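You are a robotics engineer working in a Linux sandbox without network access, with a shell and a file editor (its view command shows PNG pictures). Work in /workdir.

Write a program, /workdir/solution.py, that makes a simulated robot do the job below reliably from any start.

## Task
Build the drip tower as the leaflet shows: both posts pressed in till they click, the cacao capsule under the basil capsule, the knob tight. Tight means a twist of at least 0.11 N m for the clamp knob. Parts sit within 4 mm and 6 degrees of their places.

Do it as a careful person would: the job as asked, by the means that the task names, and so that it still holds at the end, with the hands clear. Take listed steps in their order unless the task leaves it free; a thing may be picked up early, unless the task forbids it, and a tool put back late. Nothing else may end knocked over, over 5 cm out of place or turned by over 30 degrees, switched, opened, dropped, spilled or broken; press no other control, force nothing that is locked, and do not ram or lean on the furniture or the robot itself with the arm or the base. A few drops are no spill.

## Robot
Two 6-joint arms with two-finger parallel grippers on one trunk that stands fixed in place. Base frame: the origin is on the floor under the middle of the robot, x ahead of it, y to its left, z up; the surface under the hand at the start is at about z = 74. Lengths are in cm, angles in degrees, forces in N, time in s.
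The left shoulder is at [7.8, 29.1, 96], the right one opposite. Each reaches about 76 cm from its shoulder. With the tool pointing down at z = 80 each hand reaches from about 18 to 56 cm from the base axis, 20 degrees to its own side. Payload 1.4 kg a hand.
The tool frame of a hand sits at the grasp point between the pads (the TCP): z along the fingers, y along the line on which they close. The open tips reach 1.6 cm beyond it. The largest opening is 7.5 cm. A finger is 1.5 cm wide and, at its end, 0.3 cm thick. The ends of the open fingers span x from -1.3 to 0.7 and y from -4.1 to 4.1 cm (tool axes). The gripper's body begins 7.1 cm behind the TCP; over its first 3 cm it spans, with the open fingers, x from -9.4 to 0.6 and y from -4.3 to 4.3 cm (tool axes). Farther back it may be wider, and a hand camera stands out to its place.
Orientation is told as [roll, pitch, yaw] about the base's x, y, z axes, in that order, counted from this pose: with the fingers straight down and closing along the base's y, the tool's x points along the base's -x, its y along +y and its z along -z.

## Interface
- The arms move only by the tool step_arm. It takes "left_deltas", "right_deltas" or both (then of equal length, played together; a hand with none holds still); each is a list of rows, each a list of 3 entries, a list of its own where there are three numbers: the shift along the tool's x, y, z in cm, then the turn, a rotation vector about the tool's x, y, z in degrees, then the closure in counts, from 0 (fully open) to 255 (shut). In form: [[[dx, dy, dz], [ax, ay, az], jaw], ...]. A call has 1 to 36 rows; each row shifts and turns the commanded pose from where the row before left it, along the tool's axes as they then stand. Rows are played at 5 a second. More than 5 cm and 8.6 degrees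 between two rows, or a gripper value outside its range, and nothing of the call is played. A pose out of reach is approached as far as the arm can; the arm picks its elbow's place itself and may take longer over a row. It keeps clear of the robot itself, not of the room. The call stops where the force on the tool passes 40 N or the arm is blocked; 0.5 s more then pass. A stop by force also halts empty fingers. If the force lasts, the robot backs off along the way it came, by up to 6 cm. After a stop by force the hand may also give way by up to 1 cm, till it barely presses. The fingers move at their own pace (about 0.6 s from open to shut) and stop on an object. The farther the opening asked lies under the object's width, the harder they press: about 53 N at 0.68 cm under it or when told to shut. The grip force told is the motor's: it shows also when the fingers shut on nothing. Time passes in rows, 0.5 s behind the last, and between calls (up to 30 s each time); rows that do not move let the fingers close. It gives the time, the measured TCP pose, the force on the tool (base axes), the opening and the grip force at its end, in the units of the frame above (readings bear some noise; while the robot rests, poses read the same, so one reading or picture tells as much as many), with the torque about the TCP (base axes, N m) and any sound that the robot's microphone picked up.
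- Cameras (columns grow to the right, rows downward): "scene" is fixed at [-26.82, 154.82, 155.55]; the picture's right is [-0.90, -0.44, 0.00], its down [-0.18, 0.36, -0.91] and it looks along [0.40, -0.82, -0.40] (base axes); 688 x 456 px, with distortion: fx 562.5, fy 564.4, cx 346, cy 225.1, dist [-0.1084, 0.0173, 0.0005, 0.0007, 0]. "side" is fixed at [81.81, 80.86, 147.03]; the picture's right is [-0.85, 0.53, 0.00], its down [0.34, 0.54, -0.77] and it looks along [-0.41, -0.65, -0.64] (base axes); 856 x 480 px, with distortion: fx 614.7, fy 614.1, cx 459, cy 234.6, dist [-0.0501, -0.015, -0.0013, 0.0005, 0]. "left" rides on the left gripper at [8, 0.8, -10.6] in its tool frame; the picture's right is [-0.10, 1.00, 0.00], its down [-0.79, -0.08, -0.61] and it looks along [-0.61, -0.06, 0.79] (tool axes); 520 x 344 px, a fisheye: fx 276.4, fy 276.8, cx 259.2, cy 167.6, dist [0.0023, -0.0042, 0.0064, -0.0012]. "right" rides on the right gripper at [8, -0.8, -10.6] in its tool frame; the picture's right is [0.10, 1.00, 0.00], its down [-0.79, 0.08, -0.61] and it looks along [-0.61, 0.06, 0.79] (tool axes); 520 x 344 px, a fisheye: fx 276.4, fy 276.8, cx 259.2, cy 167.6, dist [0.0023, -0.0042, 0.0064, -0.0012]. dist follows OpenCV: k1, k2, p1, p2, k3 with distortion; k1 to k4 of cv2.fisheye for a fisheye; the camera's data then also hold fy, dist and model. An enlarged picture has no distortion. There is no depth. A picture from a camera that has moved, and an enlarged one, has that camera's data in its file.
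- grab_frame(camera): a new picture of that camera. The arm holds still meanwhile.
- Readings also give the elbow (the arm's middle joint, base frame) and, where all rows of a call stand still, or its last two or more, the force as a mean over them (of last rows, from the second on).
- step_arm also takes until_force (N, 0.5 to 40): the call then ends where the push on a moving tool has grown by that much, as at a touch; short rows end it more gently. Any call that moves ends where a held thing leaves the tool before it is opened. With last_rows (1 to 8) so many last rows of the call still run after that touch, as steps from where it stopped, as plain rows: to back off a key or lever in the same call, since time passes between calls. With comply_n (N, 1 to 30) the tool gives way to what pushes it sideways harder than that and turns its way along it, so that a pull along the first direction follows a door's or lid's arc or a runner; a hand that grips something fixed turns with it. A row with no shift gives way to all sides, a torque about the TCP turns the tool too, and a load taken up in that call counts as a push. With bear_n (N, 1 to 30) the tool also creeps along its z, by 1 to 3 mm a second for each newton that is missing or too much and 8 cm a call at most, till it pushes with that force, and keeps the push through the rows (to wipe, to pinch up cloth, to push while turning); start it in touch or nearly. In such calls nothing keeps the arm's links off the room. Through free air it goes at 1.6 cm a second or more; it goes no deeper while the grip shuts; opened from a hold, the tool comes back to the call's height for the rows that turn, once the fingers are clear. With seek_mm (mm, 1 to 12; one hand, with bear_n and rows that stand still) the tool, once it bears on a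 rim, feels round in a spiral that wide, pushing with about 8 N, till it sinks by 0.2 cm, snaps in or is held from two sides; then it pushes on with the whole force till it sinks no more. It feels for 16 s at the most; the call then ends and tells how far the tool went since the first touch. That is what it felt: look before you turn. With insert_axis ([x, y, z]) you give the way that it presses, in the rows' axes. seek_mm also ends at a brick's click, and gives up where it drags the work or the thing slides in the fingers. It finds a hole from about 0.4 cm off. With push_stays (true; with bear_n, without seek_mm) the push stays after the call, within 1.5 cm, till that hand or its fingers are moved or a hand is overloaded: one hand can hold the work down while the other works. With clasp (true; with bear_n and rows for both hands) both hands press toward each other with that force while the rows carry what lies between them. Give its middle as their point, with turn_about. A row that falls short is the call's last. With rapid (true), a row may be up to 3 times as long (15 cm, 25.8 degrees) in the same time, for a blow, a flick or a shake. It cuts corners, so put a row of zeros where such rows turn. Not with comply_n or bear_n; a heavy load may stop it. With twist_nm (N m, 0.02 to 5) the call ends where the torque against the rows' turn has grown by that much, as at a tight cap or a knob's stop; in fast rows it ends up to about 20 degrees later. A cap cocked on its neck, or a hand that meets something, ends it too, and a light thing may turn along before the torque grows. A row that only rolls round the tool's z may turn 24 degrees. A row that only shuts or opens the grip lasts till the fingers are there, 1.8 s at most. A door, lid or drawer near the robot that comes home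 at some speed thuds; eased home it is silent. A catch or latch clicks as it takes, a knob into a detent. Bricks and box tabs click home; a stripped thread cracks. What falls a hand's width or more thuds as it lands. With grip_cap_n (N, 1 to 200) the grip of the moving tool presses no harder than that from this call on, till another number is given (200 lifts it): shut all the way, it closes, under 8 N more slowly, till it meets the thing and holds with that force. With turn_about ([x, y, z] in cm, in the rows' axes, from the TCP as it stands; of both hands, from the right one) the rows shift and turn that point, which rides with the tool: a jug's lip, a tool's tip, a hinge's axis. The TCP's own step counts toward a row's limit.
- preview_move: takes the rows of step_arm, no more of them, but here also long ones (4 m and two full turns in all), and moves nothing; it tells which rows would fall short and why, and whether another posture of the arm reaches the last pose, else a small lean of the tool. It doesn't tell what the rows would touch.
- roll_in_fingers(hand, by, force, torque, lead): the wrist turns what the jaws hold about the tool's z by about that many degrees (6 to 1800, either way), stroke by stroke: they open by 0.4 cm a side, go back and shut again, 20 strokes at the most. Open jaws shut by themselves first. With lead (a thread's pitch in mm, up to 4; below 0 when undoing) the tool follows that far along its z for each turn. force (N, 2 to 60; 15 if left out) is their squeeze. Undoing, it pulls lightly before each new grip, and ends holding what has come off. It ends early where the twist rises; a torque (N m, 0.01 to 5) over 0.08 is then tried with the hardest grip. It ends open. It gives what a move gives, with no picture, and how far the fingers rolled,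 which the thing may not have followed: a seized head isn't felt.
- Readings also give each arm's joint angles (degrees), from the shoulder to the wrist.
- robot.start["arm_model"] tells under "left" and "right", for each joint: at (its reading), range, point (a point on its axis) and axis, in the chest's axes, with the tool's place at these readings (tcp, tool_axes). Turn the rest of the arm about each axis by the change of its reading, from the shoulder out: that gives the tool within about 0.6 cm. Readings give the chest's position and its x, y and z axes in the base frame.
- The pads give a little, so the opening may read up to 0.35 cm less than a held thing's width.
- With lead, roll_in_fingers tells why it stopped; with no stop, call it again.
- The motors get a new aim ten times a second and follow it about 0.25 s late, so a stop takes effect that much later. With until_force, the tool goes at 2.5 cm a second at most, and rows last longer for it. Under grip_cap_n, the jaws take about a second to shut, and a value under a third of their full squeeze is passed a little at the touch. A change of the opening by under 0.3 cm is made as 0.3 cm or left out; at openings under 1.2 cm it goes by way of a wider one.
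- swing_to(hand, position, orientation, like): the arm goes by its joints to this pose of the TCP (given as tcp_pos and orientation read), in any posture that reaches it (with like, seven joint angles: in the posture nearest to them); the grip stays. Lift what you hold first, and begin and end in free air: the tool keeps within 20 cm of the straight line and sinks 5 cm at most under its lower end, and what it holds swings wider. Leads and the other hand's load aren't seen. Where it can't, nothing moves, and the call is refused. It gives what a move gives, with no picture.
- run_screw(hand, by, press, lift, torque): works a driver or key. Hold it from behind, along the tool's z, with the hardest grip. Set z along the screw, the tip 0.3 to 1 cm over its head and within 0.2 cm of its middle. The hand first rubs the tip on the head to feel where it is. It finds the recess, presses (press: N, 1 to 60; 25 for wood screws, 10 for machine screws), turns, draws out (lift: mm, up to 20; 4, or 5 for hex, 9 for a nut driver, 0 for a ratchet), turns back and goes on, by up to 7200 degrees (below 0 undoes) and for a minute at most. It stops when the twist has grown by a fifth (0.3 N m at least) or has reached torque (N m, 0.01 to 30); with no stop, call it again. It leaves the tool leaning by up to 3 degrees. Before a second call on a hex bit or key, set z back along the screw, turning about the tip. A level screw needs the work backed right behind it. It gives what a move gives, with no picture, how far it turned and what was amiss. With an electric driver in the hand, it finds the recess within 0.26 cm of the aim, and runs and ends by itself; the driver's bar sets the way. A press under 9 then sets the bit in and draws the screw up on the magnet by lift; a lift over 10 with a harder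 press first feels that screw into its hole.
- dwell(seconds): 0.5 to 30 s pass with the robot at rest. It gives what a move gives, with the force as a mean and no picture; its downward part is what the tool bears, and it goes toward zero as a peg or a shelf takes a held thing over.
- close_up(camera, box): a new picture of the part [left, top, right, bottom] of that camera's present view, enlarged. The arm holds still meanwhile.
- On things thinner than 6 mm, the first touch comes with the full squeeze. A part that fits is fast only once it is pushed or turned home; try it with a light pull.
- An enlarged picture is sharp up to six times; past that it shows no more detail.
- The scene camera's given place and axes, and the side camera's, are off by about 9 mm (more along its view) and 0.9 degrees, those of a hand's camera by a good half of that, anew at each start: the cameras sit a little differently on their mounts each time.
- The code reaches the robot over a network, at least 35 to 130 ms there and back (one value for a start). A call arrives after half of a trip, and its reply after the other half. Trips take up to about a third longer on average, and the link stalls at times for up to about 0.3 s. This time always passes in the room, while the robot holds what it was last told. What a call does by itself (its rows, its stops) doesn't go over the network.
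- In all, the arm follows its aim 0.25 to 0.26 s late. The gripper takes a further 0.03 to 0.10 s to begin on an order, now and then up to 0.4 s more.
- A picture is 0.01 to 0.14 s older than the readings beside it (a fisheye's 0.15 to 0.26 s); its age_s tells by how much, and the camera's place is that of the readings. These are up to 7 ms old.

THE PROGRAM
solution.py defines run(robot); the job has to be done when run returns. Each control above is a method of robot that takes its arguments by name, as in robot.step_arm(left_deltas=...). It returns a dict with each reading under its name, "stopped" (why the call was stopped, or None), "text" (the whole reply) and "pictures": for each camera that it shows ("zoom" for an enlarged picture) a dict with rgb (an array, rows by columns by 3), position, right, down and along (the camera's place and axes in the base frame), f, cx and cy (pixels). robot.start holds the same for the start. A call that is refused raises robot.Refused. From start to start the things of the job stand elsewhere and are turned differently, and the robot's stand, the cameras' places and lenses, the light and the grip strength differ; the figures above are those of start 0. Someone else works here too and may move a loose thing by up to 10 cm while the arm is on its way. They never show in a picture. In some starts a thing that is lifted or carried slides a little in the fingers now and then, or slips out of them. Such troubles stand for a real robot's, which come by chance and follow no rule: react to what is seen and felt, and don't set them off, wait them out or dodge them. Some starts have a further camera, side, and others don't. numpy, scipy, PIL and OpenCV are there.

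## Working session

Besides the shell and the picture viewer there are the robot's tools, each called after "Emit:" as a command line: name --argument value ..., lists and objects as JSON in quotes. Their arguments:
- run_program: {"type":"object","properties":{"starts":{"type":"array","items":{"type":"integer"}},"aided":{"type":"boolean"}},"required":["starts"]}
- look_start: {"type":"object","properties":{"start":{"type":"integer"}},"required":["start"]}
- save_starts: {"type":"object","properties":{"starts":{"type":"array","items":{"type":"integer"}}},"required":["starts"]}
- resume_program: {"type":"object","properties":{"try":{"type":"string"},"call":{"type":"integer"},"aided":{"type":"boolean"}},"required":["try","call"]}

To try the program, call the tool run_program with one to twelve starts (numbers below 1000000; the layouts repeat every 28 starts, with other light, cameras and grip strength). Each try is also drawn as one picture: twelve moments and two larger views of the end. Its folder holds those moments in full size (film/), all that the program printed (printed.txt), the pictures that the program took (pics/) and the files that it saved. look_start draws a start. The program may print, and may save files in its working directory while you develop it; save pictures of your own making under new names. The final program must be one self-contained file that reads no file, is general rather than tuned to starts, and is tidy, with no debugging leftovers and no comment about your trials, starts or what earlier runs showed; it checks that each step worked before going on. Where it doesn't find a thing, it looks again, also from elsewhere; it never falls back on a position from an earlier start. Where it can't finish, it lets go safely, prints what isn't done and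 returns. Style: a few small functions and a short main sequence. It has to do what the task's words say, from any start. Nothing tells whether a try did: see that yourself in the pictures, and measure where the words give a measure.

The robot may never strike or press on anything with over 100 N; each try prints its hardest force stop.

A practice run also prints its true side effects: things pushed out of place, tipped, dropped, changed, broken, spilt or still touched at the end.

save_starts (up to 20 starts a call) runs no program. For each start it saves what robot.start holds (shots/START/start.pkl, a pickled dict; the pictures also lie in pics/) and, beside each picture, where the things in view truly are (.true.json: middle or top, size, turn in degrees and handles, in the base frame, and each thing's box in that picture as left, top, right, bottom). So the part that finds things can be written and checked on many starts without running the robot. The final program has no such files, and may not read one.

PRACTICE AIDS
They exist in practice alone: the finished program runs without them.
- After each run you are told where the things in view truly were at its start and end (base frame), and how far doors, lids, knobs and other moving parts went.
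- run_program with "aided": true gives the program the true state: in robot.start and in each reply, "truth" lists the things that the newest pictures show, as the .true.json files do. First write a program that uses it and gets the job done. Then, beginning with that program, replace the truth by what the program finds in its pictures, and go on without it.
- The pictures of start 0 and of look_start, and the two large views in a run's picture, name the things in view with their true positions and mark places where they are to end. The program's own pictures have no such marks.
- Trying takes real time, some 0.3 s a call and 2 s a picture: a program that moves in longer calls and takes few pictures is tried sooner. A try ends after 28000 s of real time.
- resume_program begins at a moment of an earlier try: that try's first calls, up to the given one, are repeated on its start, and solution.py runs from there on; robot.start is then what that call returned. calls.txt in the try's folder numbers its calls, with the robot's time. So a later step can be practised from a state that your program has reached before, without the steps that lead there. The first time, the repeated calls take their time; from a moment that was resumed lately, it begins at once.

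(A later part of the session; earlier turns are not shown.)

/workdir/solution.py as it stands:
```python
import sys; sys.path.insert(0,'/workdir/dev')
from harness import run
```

```bash
cd /workdir/dev; for s in 27 36 38 44; do echo == $s; W=130 ./lg 027_start$s 60 | grep -vE " look | held |take " | sed 's/truth None//; s/; the commanded.*//; s/(the readings.*//' | awk '{printf "%s | ", $0} END {print ""}'; done
```

```text
== 27
 94 missing [('infusion glass', .81, array([63., 43., 74.]))] leaning [] |  94 search infusion glass |  94 search_round infusion glass |  109 missing [] leaning [] |  110  [38.5, -2.5, 75.5] 0 [74.0, 77.0] |  127  [40.4, 33.6, 74.3] 0 [70.6, 78.0] |  129  [41.6, 37.0, 74.3] 0 [70.6, 78.0] |  131  [43.0, 40.0, 74.3] 0 [70.6, 78.0] |  133  [44.8, 43.0, 74.3] 0 [70.6, 78.0] |  135  [46.4, 45.8, 74.3] 0 [70.6, 78.0] |  137  [48.0, 48.8, 74.3] 0 [70.6, 78.0] |  139  [48.5, 50.3, 74.3] 0 [70.6, 78.0] |  141 est [48.71 51.09 74.4] .7143846578841335 |  143  [50.1, 52.3, 74.3] 0 [70.6, 78.0] |  145 est [49.97 53.26 74.39] 1.6493822779439873 |  146 !! Stopped stopped in row 4 (left hand): the force on the tool passed its limit at 197 N  |  146 ERR Stopped('stopped in row 4 (left hand): the force on the tool passed its limit at 197 N  |  147  [65.0, 50.9, 77.4] 96 [72.4, 82.3] |  169  [68.2, 48.0, 77.0] 80 [72.5, 81.5] |  171  [68.2, 48.0, 77.0] 80 [72.5, 81.5] |  173  [68.2, 48.0, 77.0] 80 [72.5, 81.5] |  175  [68.2, 48.0, 77.0] 80 [72.5, 81.5] |  177  [68.2, 48.0, 77.0] 80 [72.5, 81.5] |  179  [68.2, 48.0, 77.0] 80 [72.5, 81.5] |  181  [68.2, 48.0, 77.0] 80 [72.5, 81.5] |  183 est [68.2 48. 77.] .0 |  185  [68.2, 48.0, 77.0] 80 [72.5, 81.5] |  187 est [68.2 48. 77.] .0 |  189  [68.2, 48.0, 77.0] 80 [72.5, 81.5] |  191 est [68.2 48. 77.] .0 |  193 gripped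 .42 23.1 [-.4, -.2, 1.8] |  194  [69.5, 47.8, 76.9] 92 [73.1, 80.7] |  195 gripped .42 31.9 [-.3, .7, 2.4] |  196  [69.5, 47.8, 76.9] 92 [73.1, 80.7] |  197 up .7 [-.08 .04 .09] .42 [.8, .1, -.4] |  198  [69.3, 47.8, 76.9] 92 [73.2, 80.7] |  199 up 1.4 [-.33 .04 .08] .42 [-.6, -.9, -.6] |  200  [69.1, 47.7, 76.9] 92 [73.2, 80.7] |  201 up 2.1 [-.59 -.07 .31] .42 [.6, .6, -1.5] |  202  [68.7, 47.6, 77.1] 92 [73.4, 80.8] |  203 up 2.8 [-.57 -.09 1.15] .42 [1.9, .7, -.6] |  204  [68.7, 47.7, 77.9] 92 [74.2, 81.6] |  205 up 3.5 [-.59 -.04 1.81] .42 [4.4, .2, -1.5] |  206  [68.7, 47.7, 78.5] 92 [74.8, 82.2] |  207 up 4.2 [-.54 -.02 2.59] .42 [11.4, 3.1, -2.4] |  208  [68.8, 47.7, 79.3] 92 [75.6, 83.0] |  209 let_go left .42 |  213  [67.7, 46.8, 77.0] 80 [72.4, 81.6] |  215  [67.7, 46.8, 77.0] 80 [72.4, 81.6] | 
== 36
 94 missing [] leaning [] |  95  [56.4, -2.9, 75.5] 0 [74.0, 77.0] |  112  [53.3, 41.2, 77.7] 0 [74.0, 81.4] |  114  [53.3, 41.2, 77.7] 0 [74.0, 81.4] |  116  [53.3, 41.2, 77.7] 0 [74.0, 81.4] |  118  [53.3, 41.2, 77.7] 0 [74.0, 81.4] |  120  [53.3, 41.2, 77.7] 0 [74.0, 81.4] |  121 not sunk |  138  [39.4, 29.3, 75.4] 0 [72.0, 78.9] |  140  [39.8, 29.2, 75.4] 0 [72.0, 78.9] |  142  [40.3, 29.2, 75.4] 0 [71.9, 78.8] |  144  [40.8, 29.1, 75.4] 0 [72.0, 78.9] |  146  [41.2, 29.0, 75.4] 0 [72.0, 78.9] |  148  [41.7, 28.9, 75.4] 0 [72.0, 78.9] |  150  [41.9, 28.9, 75.4] 0 [72.0, 78.9] |  152 est [41.99 29.05 75.48] .24209152509725426 |  154  [42.2, 28.9, 75.4] 0 [72.0, 78.9] |  156 est [42.33 28.98 75.47] .3505797855227116 |  158  [42.5, 28.8, 75.4] 0 [72.0, 78.9] |  160 est [42.58 28.95 75.46] .3050958566572053 |  162 !! Stopped stopped in row 1 (left hand): the force on the tool passed its limit at 495 N  |  162 ERR Stopped('stopped in row 1 (left hand): the force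 on the tool passed its limit at 495 N  |  163  [67.9, 17.6, 78.2] 93 [74.9, 81.4] | 
== 38
 94 missing [] leaning [] |  95  [63.1, 3.7, 75.5] 0 [74.0, 77.0] |  112  [42.0, 19.7, 74.3] 0 [70.6, 78.0] |  114  [42.6, 16.3, 74.3] 0 [70.6, 78.0] |  116  [42.6, 16.3, 74.3] 0 [70.6, 78.0] |  118  [42.6, 16.3, 74.3] 0 [70.6, 78.0] |  120  [50.6, -17.6, 77.3] 96 [73.1, 81.5] |  122  [50.6, -17.6, 77.3] 96 [73.1, 81.5] |  124  [50.6, -17.6, 77.3] 96 [73.1, 81.5] |  126 est [50.6 -17.6 77.3] .0 |  128  [50.6, -17.6, 77.3] 96 [73.1, 81.5] |  130 est [50.6 -17.6 77.3] .0 |  132  [50.6, -17.6, 77.3] 96 [73.1, 81.5] |  134 est [50.6 -17.6 77.3] .0 |  136 gripped .84 3.7 [-6.4, -1.9, 3.2] |  137  [51.3, -17.4, 77.2] 94 [72.9, 81.5] |  138 gripped .42 35.8 [-2.3, .0, 3.9] |  139  [51.3, -17.5, 77.2] 92 [73.0, 81.4] |  140 up .7 [-.18 .02 .12] .42 [-1.9, -.6, -1.8] |  141  [51.0, -17.5, 77.3] 92 [73.0, 81.5] |  142 up 1.4 [-.34 .02 .49] .42 [-5.6, -1.8, -1.4] |  143  [50.8, -17.6, 77.6] 92 [73.4, 81.9] |  144 up 2.1 [-.23 -.06 1.27] .42 [5.3, 2.6, -1.5] |  145  [50.9, -17.5, 78.3] 92 [74.1, 82.6] |  146 up 2.8 [-.33 -.11 1.83] .42 [-2.5, .5, -2.3] |  147  [50.8, -17.6, 78.9] 92 [74.7, 83.2] |  148 up 3.5 [-.37 -.01 2.64] .42 [.2, -1.0, -2.6] |  149  [50.8, -17.6, 79.7] 92 [75.5, 84.0] |  150 let_go right .42 |  154  [48.1, -17.5, 77.3] 77 [72.4, 82.3] |  156  [48.1, -17.5, 77.3] 77 [72.4, 82.3] |  174  [47.7, 40.0, 75.4] 0 [71.9, 78.9] |  176  [47.3, 39.8, 75.4] 0 [71.9, 78.8] |  178  [46.8, 39.6, 75.4] 0 [71.9, 78.9] |  180  [46.4, 39.4, 75.4] 0 [72.0, 78.9] |  182  [46.0, 39.2, 75.4] 0 [71.9, 78.8] |  184  [45.5, 39.0, 75.4] 0 [72.0, 78.9] |  186  [45.4, 39.0, 75.4] 0 [72.0, 78.9] |  188 est [45.19 38.94 75.53] .5381979133994864 |  190  [45.1, 38.8, 75.4] 0 [72.0, 78.9] |  192 est [44.86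 38.84 75.51] .3571885494775143 |  194  [44.9, 38.7, 75.4] 0 [72.0, 78.9] |  196 est [44.66 38.69 75.51] .4822613264871152 |  198 !! Stopped stopped in row 1 (left hand): the force on the tool passed its limit at 358 N  |  198 ERR Stopped('stopped in row 1 (left hand): the force on the tool passed its limit at 358 N  |  199  [38.9, 41.0, 77.5] 75 [73.3, 81.7] | 
== 44
 94 missing [] leaning [] |  95  [46.9, 14.9, 75.5] 0 [74.0, 77.0] |  112  [32.6, 40.8, 74.3] 0 [70.6, 78.0] |  114  [34.0, 37.7, 74.3] 0 [70.6, 78.0] |  116  [37.0, 31.4, 98.7] 7 [94.6, 102.9] |  118  [37.0, 31.4, 98.7] 7 [94.6, 102.9] |  120  [37.0, 31.4, 98.7] 7 [94.6, 102.9] |  121 not sunk |  138  [61.7, 31.0, 77.4] 0 [74.0, 80.9] |  140  [61.7, 31.0, 77.4] 0 [74.0, 80.9] |  142  [61.7, 31.0, 77.4] 0 [74.0, 80.9] |  144  [61.7, 31.0, 77.4] 0 [74.0, 80.9] |  146  [61.7, 31.0, 77.4] 0 [74.0, 80.9] |  147 not sunk | 
```

```bash
cd /workdir; ls; ls src dev; wc -l src/*.py; cat dev/cfg.json; cat dev/build.py
```

```text
dev
pics
runs
shots
solution.py
src
start0
tmp
dev:
__pycache__
armmodel.py
ba.pkl
ba.py
bench.py
bot2.py
build.py
cal4.py
cfg.json
dry.py
ed.py
fing.py
geo.py
harness.py
kin.py
kin0.py
lay2.py
layouts.py
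lg
lib.py
mem.py
mem2.py
mont.py
mv.py
off.py
parts0.py
ph.py
ph2.py
ph3.py
raw.py
rec.py
s1.py
s2.py
s3.py
s4.py
sba.py
t1.py
t10.py
t11.py
t12.py
t13.py
t14.py
t15.py
t16.py
t17.py
t18.py
t19.py
t2.py
t20.py
t20b.py
t21.py
t22.py
t23.py
t24.py
t25.py
t3.py
t30.py
t31.py
t32.py
t33.py
t34.py
t35.py
t36.py
t4.py
t5.py
t6.py
t7.py
t8.py
t9.py
view.py
x_drop.py
x_knob.py
x_photo.py
x_sunk.py

src:
a_math.py
b_shapes.py
c_parts.py
d_world.py
e_vision.py
f_scene.py
g_arm.py
h_find.py
i_look.py
j_grasp.py
k_handle.py
l_base.py
l_pull.py
m_build.py
z_main.py
   152 src/a_math.py
   169 src/b_shapes.py
    76 src/c_parts.py
   164 src/d_world.py
   193 src/e_vision.py
   161 src/f_scene.py
   221 src/g_arm.py
   281 src/h_find.py
   117 src/i_look.py
   131 src/j_grasp.py
   133 src/k_handle.py
   139 src/l_base.py
    94 src/l_pull.py
   211 src/m_build.py
    92 src/z_main.py
  2334 total
{"truth":1,"extra":"x_drop.py"}
"""build.py [final|dev]: writes /workdir/solution.py"""
import sys,glob
if sys.argv[1]=='final':
    open('/workdir/solution.py','w').write(''.join(open(f).read() for f in sorted(glob.glob('/workdir/src/[a-z]_*.py'))))
else:
    open('/workdir/solution.py','w').write("import sys; sys.path.insert(0,'/workdir/dev')\nfrom harness import run\n")
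```

```bash
cd /workdir/src; cat a_math.py b_shapes.py c_parts.py
```

```text
"""Builds the drip tower with both arms, guided by the two hand cameras.

One Kalman filter holds the pose of every part and the errors of both arms; it is fed by fitting the parts'
edges to pictures. Lengths are in cm, angles in degrees, forces in N. Poses are 4x4 matrices.
"""
import itertools
import re
from collections import namedtuple
from contextlib import contextmanager, suppress
from functools import cached_property, lru_cache

import cv2
import numpy as np
from scipy.sparse.csgraph import dijkstra
from scipy.spatial import ConvexHull
from scipy.spatial.transform import Rotation

inv, norm = np.linalg.inv, np.linalg.norm
X, Y, Z = range(3)
UP = np.array([0, 0, 1.0])
TABLE = 74.0
DEG = np.pi / 180


class Trouble(Exception):
    """A step did not work."""


# ---------------------------------------------------------------- poses

def shift(x=0.0, y=0.0, z=0.0):
    T = np.zeros(np.broadcast(x, y, z).shape + (4, 4)) + np.eye(4)
    T[..., X, 3], T[..., Y, 3], T[..., Z, 3] = x, y, z
    return T


def turn(axis, degrees):
    a, i, j = np.radians(degrees), (axis + 1) % 3, (axis + 2) % 3
    T = np.zeros(np.shape(a) + (4, 4)) + np.eye(4)
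    T[..., i, i] = T[..., j, j] = np.cos(a)
    T[..., j, i], T[..., i, j] = np.sin(a), -np.sin(a)
    return T


def pose(R, p):
    T = shift(*p)
    T[:3, :3] = R
    return T


def twist(d):
    """The pose made of the shift d[:3] and the rotation vector d[3:] (radians)."""
    return pose(Rotation.from_rotvec(d[3:]).as_matrix(), d[:3])


def between(A, B):
    """The twist that takes pose A to pose B, in A's axes."""
    D = inv(A) @ B
    return np.concatenate([D[..., :3, 3], Rotation.from_matrix(D[..., :3, :3]).as_rotvec()], -1)


def apply(T, points):
    return points @ np.swapaxes(T[..., :3, :3], -1, -2) + (T[:3, 3] if T.ndim == 2 else T[..., None, :3, 3])


def adjoint(T):
    """Maps a twist in T's axes to one in the base frame."""
    R = T[:3, :3]
    return np.block([[R, np.cross(T[:3, 3], R.T).T], [np.zeros((3, 3)), R]])


def heading(T):
    return np.degrees(np.arctan2(T[..., Y, X], T[..., X, X]))


def lean(T):
    return np.degrees(np.arccos(np.clip(T[..., Z, Z], -1, 1)))


def wrap(degrees, period=360):
    return (degrees + period / 2) % period - period / 2


def spread(sideways, up, tilt, yaw):
    """Standard deviations of a pose, from cm and degrees."""
    return np.array([sideways, sideways, up, tilt * DEG, tilt * DEG, yaw * DEG])


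def pointing(azimuth, tilt):
    """A tool that points down, leaning forward by tilt toward azimuth."""
    return turn(Z, azimuth) @ turn(Y, 180 - np.asarray(tilt, float))


# ---------------------------------------------------------------- kinematics of one arm (side: left 1, right -1)

LOWER = np.array([-148, -88, 18, -88, 2, -118.])
UPPER = np.array([173, 118, 175, 88, 178, 118.])
JOINT_AXES = (Z, Y, Y, Y, X, Z)
UPPER_ARM, FOREARM, WRIST_LINK, ELBOW_BEND = 26.4, 25.225, 7.4, 13.77
WRIST_TO_TOOL = shift(4.4, 0, 16.63)


def shoulder(side):
    return shift(6, 30 * side, 96)


def senses(side):
    return np.array([-side, 1, 1, 1, -side, -side])


def links(side, q):
    """The frames behind the six joints and the tool's frame, seen from the shoulder."""
    angles = (q - [0, 0, ELBOW_BEND, -ELBOW_BEND, 90, 0]) * senses(side)
    steps = shift(), shift(2), shift(z=UPPER_ARM), shift(z=FOREARM), shift(z=WRIST_LINK), shift()
    frames = [np.eye(4)]
    for j, (step, axis) in enumerate(zip(steps, JOINT_AXES)):
        frames.append(frames[-1] @ step @ turn(axis, angles[..., j]))
    return np.stack(frames[1:] + [frames[-1] @ WRIST_TO_TOOL], -3)


def joint_lines(side, frames):
    """A point on each joint's axis, and the axis."""
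    axes = np.stack([frames[..., j, :3, axis] for j, axis in enumerate(JOINT_AXES)], -2)
    return frames[..., :6, :3, 3], axes * senses(side)[:, None]


def solve_joints(side, T):
    """The joint angles for the tool pose T seen from the shoulder; nan where it is out of reach."""
    x, y, z = np.moveaxis((T @ inv(WRIST_TO_TOOL))[..., :3, 3], -1, 0)
    swing = np.arctan2(y, x)
    M = turn(Z, -np.degrees(swing)) @ T
    pitch = np.arctan2(M[..., X, Z], M[..., Z, Z]) % (2 * np.pi)
    r, z = np.hypot(x, y) - 2 - WRIST_LINK * np.sin(pitch), z - WRIST_LINK * np.cos(pitch)
    k = (r * r + z * z - UPPER_ARM ** 2 - FOREARM ** 2) / (2 * UPPER_ARM * FOREARM)
    elbow = np.arccos(np.where(np.abs(k) <= 1, k, np.nan))
    lift = np.arctan2(r, z) - np.arctan2(FOREARM * np.sin(elbow), UPPER_ARM + FOREARM * np.cos(elbow))
    angles = np.stack([swing, lift, elbow, pitch - lift - elbow, -np.arcsin(np.clip(M[..., Y, Z], -1, 1)),
                       np.arctan2(M[..., Y, X], M[..., Y, Y])], -1)
    return np.degrees(angles) * senses(side) + [0, 0, ELBOW_BEND, -ELBOW_BEND, 90, 0]


def joint_room(q):
    """How far the joints are from their limits, negative where q can't be reached; 1 cm of reach counts as 8 degrees."""
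    reserve = (UPPER_ARM + FOREARM) * (1 - np.cos((q[..., 2] - ELBOW_BEND) * DEG / 2))
    return np.nan_to_num(np.minimum(np.minimum(q - LOWER, UPPER - q).min(-1), 8 * reserve), nan=-99)


def gravity_levers(side, q):
    """The lever of the hand's weight about each joint, in units of 30 cm."""
    frames = links(side, q)
    points, axes = joint_lines(side, frames)
    return -np.cross(axes, (frames[..., 5, :, :] @ shift(z=7))[..., None, :3, 3] - points)[..., Z] / 30


# ---------------------------------------------------------------- shapes

def corners(width, depth, z, x=0.0):
    return np.array([[x + i * width / 2, j * depth / 2, z] for i, j in ((1, 1), (-1, 1), (-1, -1), (1, -1))])


def ring(radius, z, x=0.0, count=20):
    a = np.arange(count) * 2 * np.pi / count
    return np.c_[x + radius * np.cos(a), radius * np.sin(a), np.full(count, z)]


class Solid:
    """The convex hull of some cross-sections, perhaps with an upright bore at x."""

    def __init__(self, sections, bore=0.0, x=0.0):
        self.sections, self.vertices, self.bore, self.x = np.array(sections), np.vstack(sections), bore, x
        planes = ConvexHull(self.vertices).equations
        self.planes = planes[np.unique(planes.round(3), axis=0, return_index=True)[1]]
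        self.middle = (self.vertices.min(0) + self.vertices.max(0)) / 2
        self.radius = norm(self.vertices - self.middle, axis=1).max()

    def distance(self, points):
        outside = (points @ self.planes[:, :3].T + self.planes[:, 3]).max(1)
        return np.maximum(outside, self.bore - np.hypot(points[:, X] - self.x, points[:, Y])) if self.bore else outside

    def hides(self, points, eye, grow):
        """Which lines of sight from the points to the eye pass through the solid, grown by a margin."""
        rays, hidden = eye - points, np.zeros(len(points), bool)
        nearest = np.clip(((self.middle - points) * rays).sum(1) / (rays * rays).sum(1), 0, 1)
        close = norm(points + nearest[:, None] * rays - self.middle, axis=1) < self.radius + abs(grow)
        if close.any():
            points, rays = points[close], rays[close]
            slope = rays @ self.planes[:, :3].T + 1e-12
            t = (grow - self.planes[:, 3] - points @ self.planes[:, :3].T) / slope
            ends = np.where(slope < 0, t, 0).max(1).clip(0), np.where(slope > 0, t, 1).min(1).clip(None, 1)
            off_axis = np.max([norm((points + t[:, None] * rays)[:, :2] - [self.x, 0], axis=1) for t in ends], 0)
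            hidden[close] = (ends[0] < ends[1]) & (off_axis > (self.bore - grow if self.bore else -1))
        return hidden


class Shape:
    """A thing's sharp edges (points with directions), round walls and solids, in its own frame.

    symmetry tells in how many turns about its z it looks the same; 24 stands for a round thing.
    faint scales the contrast that is asked of its edges; they look sharp at up to detail pixels per cm.
    """

    def __init__(self, symmetry=24, faint=1.0, detail=55):
        self.points, self.directions, self.faces = np.zeros((0, 3)), np.zeros((0, 3)), np.zeros((0, 2, 3))
        self.walls, self.solids, self.symmetry, self.faint, self.detail = [], [], symmetry, faint, detail

    def edge(self, points, directions, faces=0):
        """An edge that is given the normals of its two faces shows only where it is part of the silhouette."""
        self.points = np.vstack([self.points, points])
        self.directions = np.vstack([self.directions, np.broadcast_to(directions, points.shape)])
        self.faces = np.vstack([self.faces, np.broadcast_to(faces, (len(points), 2, 3))])
        return self

    def line(self, a, b, count=8):
        a, b = np.array(a, float), np.array(b, float)
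        return self.edge(a + np.outer(np.linspace(.12, .88, count), b - a), (b - a) / norm(b - a))

    def circle(self, radius, z, x=0.0, slopes=()):
        count = 4 * int(3 + 2.3 * radius)
        faces = np.stack([ring(np.sin(a), -np.cos(a), 0, count) for a in slopes], 1) if len(slopes) else 0
        return self.edge(ring(radius, z, x, count), np.cross([0, 0, 1], ring(1, 0, 0, count)), faces)

    def rectangle(self, width, depth, z, x=0.0, count=8):
        c = corners(width, depth, z, x)
        for i in range(4):
            self.line(c[i], c[i - 1], count)
        return self

    def solid(self, *sections, **options):
        self.solids.append(Solid(sections, **options))
        return self

    def block(self, width, depth, low, high, x=0.0, count=8, ends=(1, 1), uprights=None, bore=0.0, at=0.0):
        foot, top = corners(width, depth, low, x), corners(width, depth, high, x)
        for a, b in zip(foot, top):
            self.line(a, b, uprights or max(3, count // 2))
        for z in np.compress(ends, (low, high)):
            self.rectangle(width, depth, z, x, count)
        return self.solid(foot, top, bore=bore, x=at)

    def lathe(self, *profile, sharp=(), joined=(), x=0.0, bore=0.0, pitch=.4):
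        """A round convex body; profile lists its rims (radius, z) upward. Sharp ones show as lines, joined ones never."""
        slopes = np.r_[0, np.arctan2(*np.diff(profile, axis=0).T[::-1]), np.pi]
        for i, (radius, z) in enumerate(profile):
            if i not in joined:
                self.circle(radius, z, x, () if i in sharp else slopes[i:i + 2])
        self.walls += [(x, a, b, round((b[1] - a[1]) / pitch)) for a, b in zip(profile, profile[1:]) if b[1] - a[1] > pitch]
        return self.solid(*[ring(radius, z, x) for radius, z in profile], x=x, bore=bore)

    def outline(self, eye):
        """The edges and the walls' silhouettes as seen from the eye."""
        shows = np.einsum('nij,nj->ni', self.faces, eye - self.points).prod(1) <= 0
        view = Shape().edge(self.points[shows], self.directions[shows])
        for x, (r0, z0), (r1, z1), count in self.walls:
            k = (r0 + (r1 - r0) * (eye[Z] - z0) / (z1 - z0)) / np.hypot(eye[X] - x, eye[Y])
            for side in (1, -1) if abs(k) < 1 else ():
                a = np.arctan2(eye[Y], eye[X] - x) + side * np.arccos(k)
                view.line(*[(x + r * np.cos(a), r * np.sin(a), z) for r, z in ((r0, z0), (r1, z1))], count)
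        return view.points, view.directions

    @cached_property
    def skin(self):
        """Points spread over the solids, for clearance checks."""
        layers = []
        for solid in self.solids:
            sections = solid.sections[:, ::1 + solid.sections.shape[1] // 20]
            for foot, top in zip(sections, sections[1:]):
                layers += list(np.linspace(foot, top, 2 + int(norm(top[0] - foot[0]) / 2)))
        return np.unique(np.vstack(layers), axis=0)

    @cached_property
    def bounds(self):
        """The middle of a ball that holds the shape, and its radius."""
        middle = (self.skin.min(0) + self.skin.max(0)) / 2
        return middle, norm(self.skin - middle, axis=1).max()


# ---------------------------------------------------------------- the gripper, in the tool's frame

FINGER_OUTLINE = np.array([[-5, .21, -3.67], [-.73, -.01, 1.29], [.67, -.01, 1.47], [.72, .27, 1.46],
                           [.66, .78, -1.17], [.66, 2.38, -4.97]])
FINGER_SECTIONS = (1.5, -.65, .28), (-1.2, -2.9, .8), (-3.7, -5.4, 1.9), (-5, -9.4, 2.4), (-6.4, -9.4, 2.1)
PAD = shift(.05, 0, 1.1)


def camera_mount(side):
    """The hand camera's pose in the tool's frame, as drawn."""
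    axes = [[-.0975 * side, -.787, -.6093], [.9952, -.077 * side, -.06 * side], [0, -.6122, .7907]]
    return pose(Rotation.from_matrix(axes).as_matrix(), (7.95, .775 * side, -10.585))


def finger_sections(width, side):
    """Cross-sections of one finger from tip to root (height, back edge and thickness in FINGER_SECTIONS)."""
    return np.array([[[x, side * (width / 2 + y), z] for x in (.7, back) for y in (0, thick)]
                     for z, back, thick in FINGER_SECTIONS])


@lru_cache(256)
def gripper_shape(width):
    shape = Shape()
    for side in (1, -1):
        outline = (FINGER_OUTLINE + [0, width / 2, 0]) * [1, side, 1]
        for a, b, count in zip(outline, outline[1:], (12, 4, 2, 7, 10)):
            shape.line(a, b, count)
        sections = finger_sections(width, side)
        shape.solid(*sections[:2]).solid(*sections[1::2]).solid(*sections[3:])
    shape.solid(corners(10.2, 9.4, -5.9, -4.4), corners(10.2, 9.4, -9, -4.4))
    return shape.solid(ring(3.2, -9, -4.4), ring(4.5, -26, -4.4))


def gripper_balls(width):
    """Balls (middle and radius) that stand for the hand in clearance checks."""
    points = []
    for side in (1, -1):
        sections = finger_sections(width, side)
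        points += [np.linspace(a, b, n, endpoint=False) for a, b, n in zip(sections, sections[1:], (4, 2, 1, 1))]
        points += [(sections[1:, :2] + sections[1:, 2:]) / 2]
    points = np.vstack([p.reshape(-1, 3) for p in points])
    body = [(x, y, -7.6, 2.1) for x in (-.9, -4.4, -7.9) for y in (-3, 0, 3)]
    wrist = [(-4.4, 0, -11.5, 3.6), (-4.4, 0, -16.6, 4.4)]
    camera = [(.5, 0, -12.3, 1.4), (3, 0, -12.3, 1.4), (5.5, 0, -12.3, 1.6), (8.3, 0, -11.8, 2.5)]
    return np.vstack([np.c_[points, np.zeros(len(points))], body, wrist, camera])


# ---------------------------------------------------------------- the parts; z counts from a part's foot

BASE, FLASK, FUNNEL, GLASS, FILTER = 'tower base', 'small flask', 'drip funnel', 'infusion glass', 'stem filter'
CACAO, BASIL, SPREADER, KNOB = 'cacao capsule', 'basil capsule', 'drip spreader', 'clamp knob'
LONG_POST, SHORT_POST, SMALL_ARM, LARGE_ARM = 'long post', 'short post', 'small ring arm', 'large ring arm'
RESERVOIR, LID, NEEDLE = 'rum reservoir', 'reservoir lid', 'valve needle'
FUNNEL_RACK, POST_RACK = 'funnel rack', 'post rack'
CAPSULES = CACAO, BASIL

RECESS_X, SOCKET_X, ARM_REACH = 3.5, -5, 8.5


def ring_arm(outer, inner):
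    """The origin lies under the middle of the collar, and x points to the ring."""
    shape = Shape(1, detail=33).block(3.2, 3.2, 0, 1.59, count=5, bore=1.1).rectangle(1.96, 1.96, 1.55, count=4)
    shape.lathe((outer, 0), (outer, .98), sharp=(0, 1), x=ARM_REACH, bore=inner)
    shape.circle(inner, 0, ARM_REACH).circle(inner + .03, .93, ARM_REACH)
    for y, z in itertools.product((-.9, .9), (0, .98)):
        shape.line((1.6, y, z), (ARM_REACH - outer, y, z))
    return shape.solid(corners(3.6, 1.8, 0, 3.3), corners(3.6, 1.8, .98, 3.3))


def beaker(radius, height, level):
    """A glass with a nozzle underneath, and a flange from that level up."""
    shape = Shape(faint=.5).lathe((.2, 0), (.5, .65), (.5, .9), joined=[2])
    shape.lathe((radius - .28, .9), (radius, 1.18), (radius, height), sharp=[2], bore=radius - .3)
    shape.lathe((radius + .39, level), (radius + .39, level + .48), bore=radius)
    return shape.circle(radius + .02, level).circle(radius + .02, level + .48)


def cover(radius, plug, hole):
    shape = Shape(faint=.7, detail=33).lathe((plug - .17, 0), (plug, .25), (plug, .6), joined=[2])
    return shape.lathe((radius, .6), (radius, 1.5), (radius - .1, 1.6), sharp=[1]).circle(hole, 1.6)


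def post(peg, foot, shoulder_at, top):
    shape = Shape(4).block(2.8, 2.8, foot, shoulder_at, count=5, uprights=12)
    return shape.block(1.9, 1.9, shoulder_at, top, count=4).block(peg, peg, 0, foot, count=3, ends=(1, 0))


def capsule():
    return Shape(faint=.7).lathe((2.04, 0), (2.18, .14), (2.18, 2.17), sharp=[2]).circle(.39, 2.17)


SHAPES = {
    BASE: Shape(1).block(20, 11.6, 0, 3, count=20, uprights=4, ends=(0, 1), bore=3.1, at=RECESS_X)
                  .rectangle(20, 11.6, 2.4, count=20).circle(3, 2.87, RECESS_X).circle(3.13, 3, RECESS_X)
                  .rectangle(1.44, 1.44, 2.98, SOCKET_X, 4),
    FLASK: Shape(faint=.4).lathe((2.72, 0), (2.89, .19), (2.89, 3.62), (1.6, 5.4), joined=[3])
                          .lathe((1.6, 5.4), (1.6, 6.5), sharp=[1], joined=[0]).circle(1.33, 6.5),
    FUNNEL: Shape(faint=.7).lathe((1.05, 0), (1.2, .28), (1.2, .9), joined=[2]).lathe((1.79, .9), (1.79, 1.2), joined=[1])
                           .lathe((1.79, 1.2), (2.5, 2.1), (2.5, 3.1), sharp=[2], joined=[0]),
    GLASS: beaker(2.6, 6.9, 3.4),
    RESERVOIR: beaker(2.9, 7.4, 3.2),
    FILTER: Shape().lathe((2.04, 0), (2.2, .16), (2.2, .36), (2.06, .5))
                   .lathe((.295, .5), (.295, 6.95), (.13, 7.25), joined=(0, 1)),
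    CACAO: capsule(),
    BASIL: capsule(),
    SPREADER: cover(2.64, 2.25, .55),
    LID: cover(2.9, 2.55, .35),
    KNOB: Shape(detail=33).lathe((1.39, 0), (1.39, 1.3), joined=[1])
                          .lathe((1.45, 1.3), (1.56, 1.4), (1.56, 2.45), (1.43, 2.59), sharp=[3], joined=(0, 1)),
    NEEDLE: Shape().lathe((.06, 0), (.24, .6), (.24, 6.4), joined=(1, 2))
                   .lathe((.78, 6.4), (.875, 6.5), (.875, 7.9), (.78, 8)),
    LONG_POST: post(1.39, 2.06, 13.57, 15.19).rectangle(1.22, 1.22, 15.17, count=4),
    SHORT_POST: post(1.11, 1.99, 10.35, 11.77).lathe((.35, 11.77), (.35, 13.07), joined=[0]),
    SMALL_ARM: ring_arm(3.48, 2.73),
    LARGE_ARM: ring_arm(3.79, 3.03),
    FUNNEL_RACK: Shape(1).block(26.04, 8.4, 0, 4.45, -10.02, 16, ends=(0, 1), uprights=5)
                        .circle(2.73, 4.45, -9.02).circle(3.02, 4.45, -18.81),
    POST_RACK: Shape(1).block(19, 5.58, 0, 4.47, count=16, ends=(0, 1), uprights=5),
}
RACKED = {FUNNEL_RACK: {FUNNEL: shift(z=3.6)},
          POST_RACK: {LONG_POST: shift(-6.5, 0, 2.45), SHORT_POST: shift(z=2.45), NEEDLE: shift(6.55, 0, .5)}}
```

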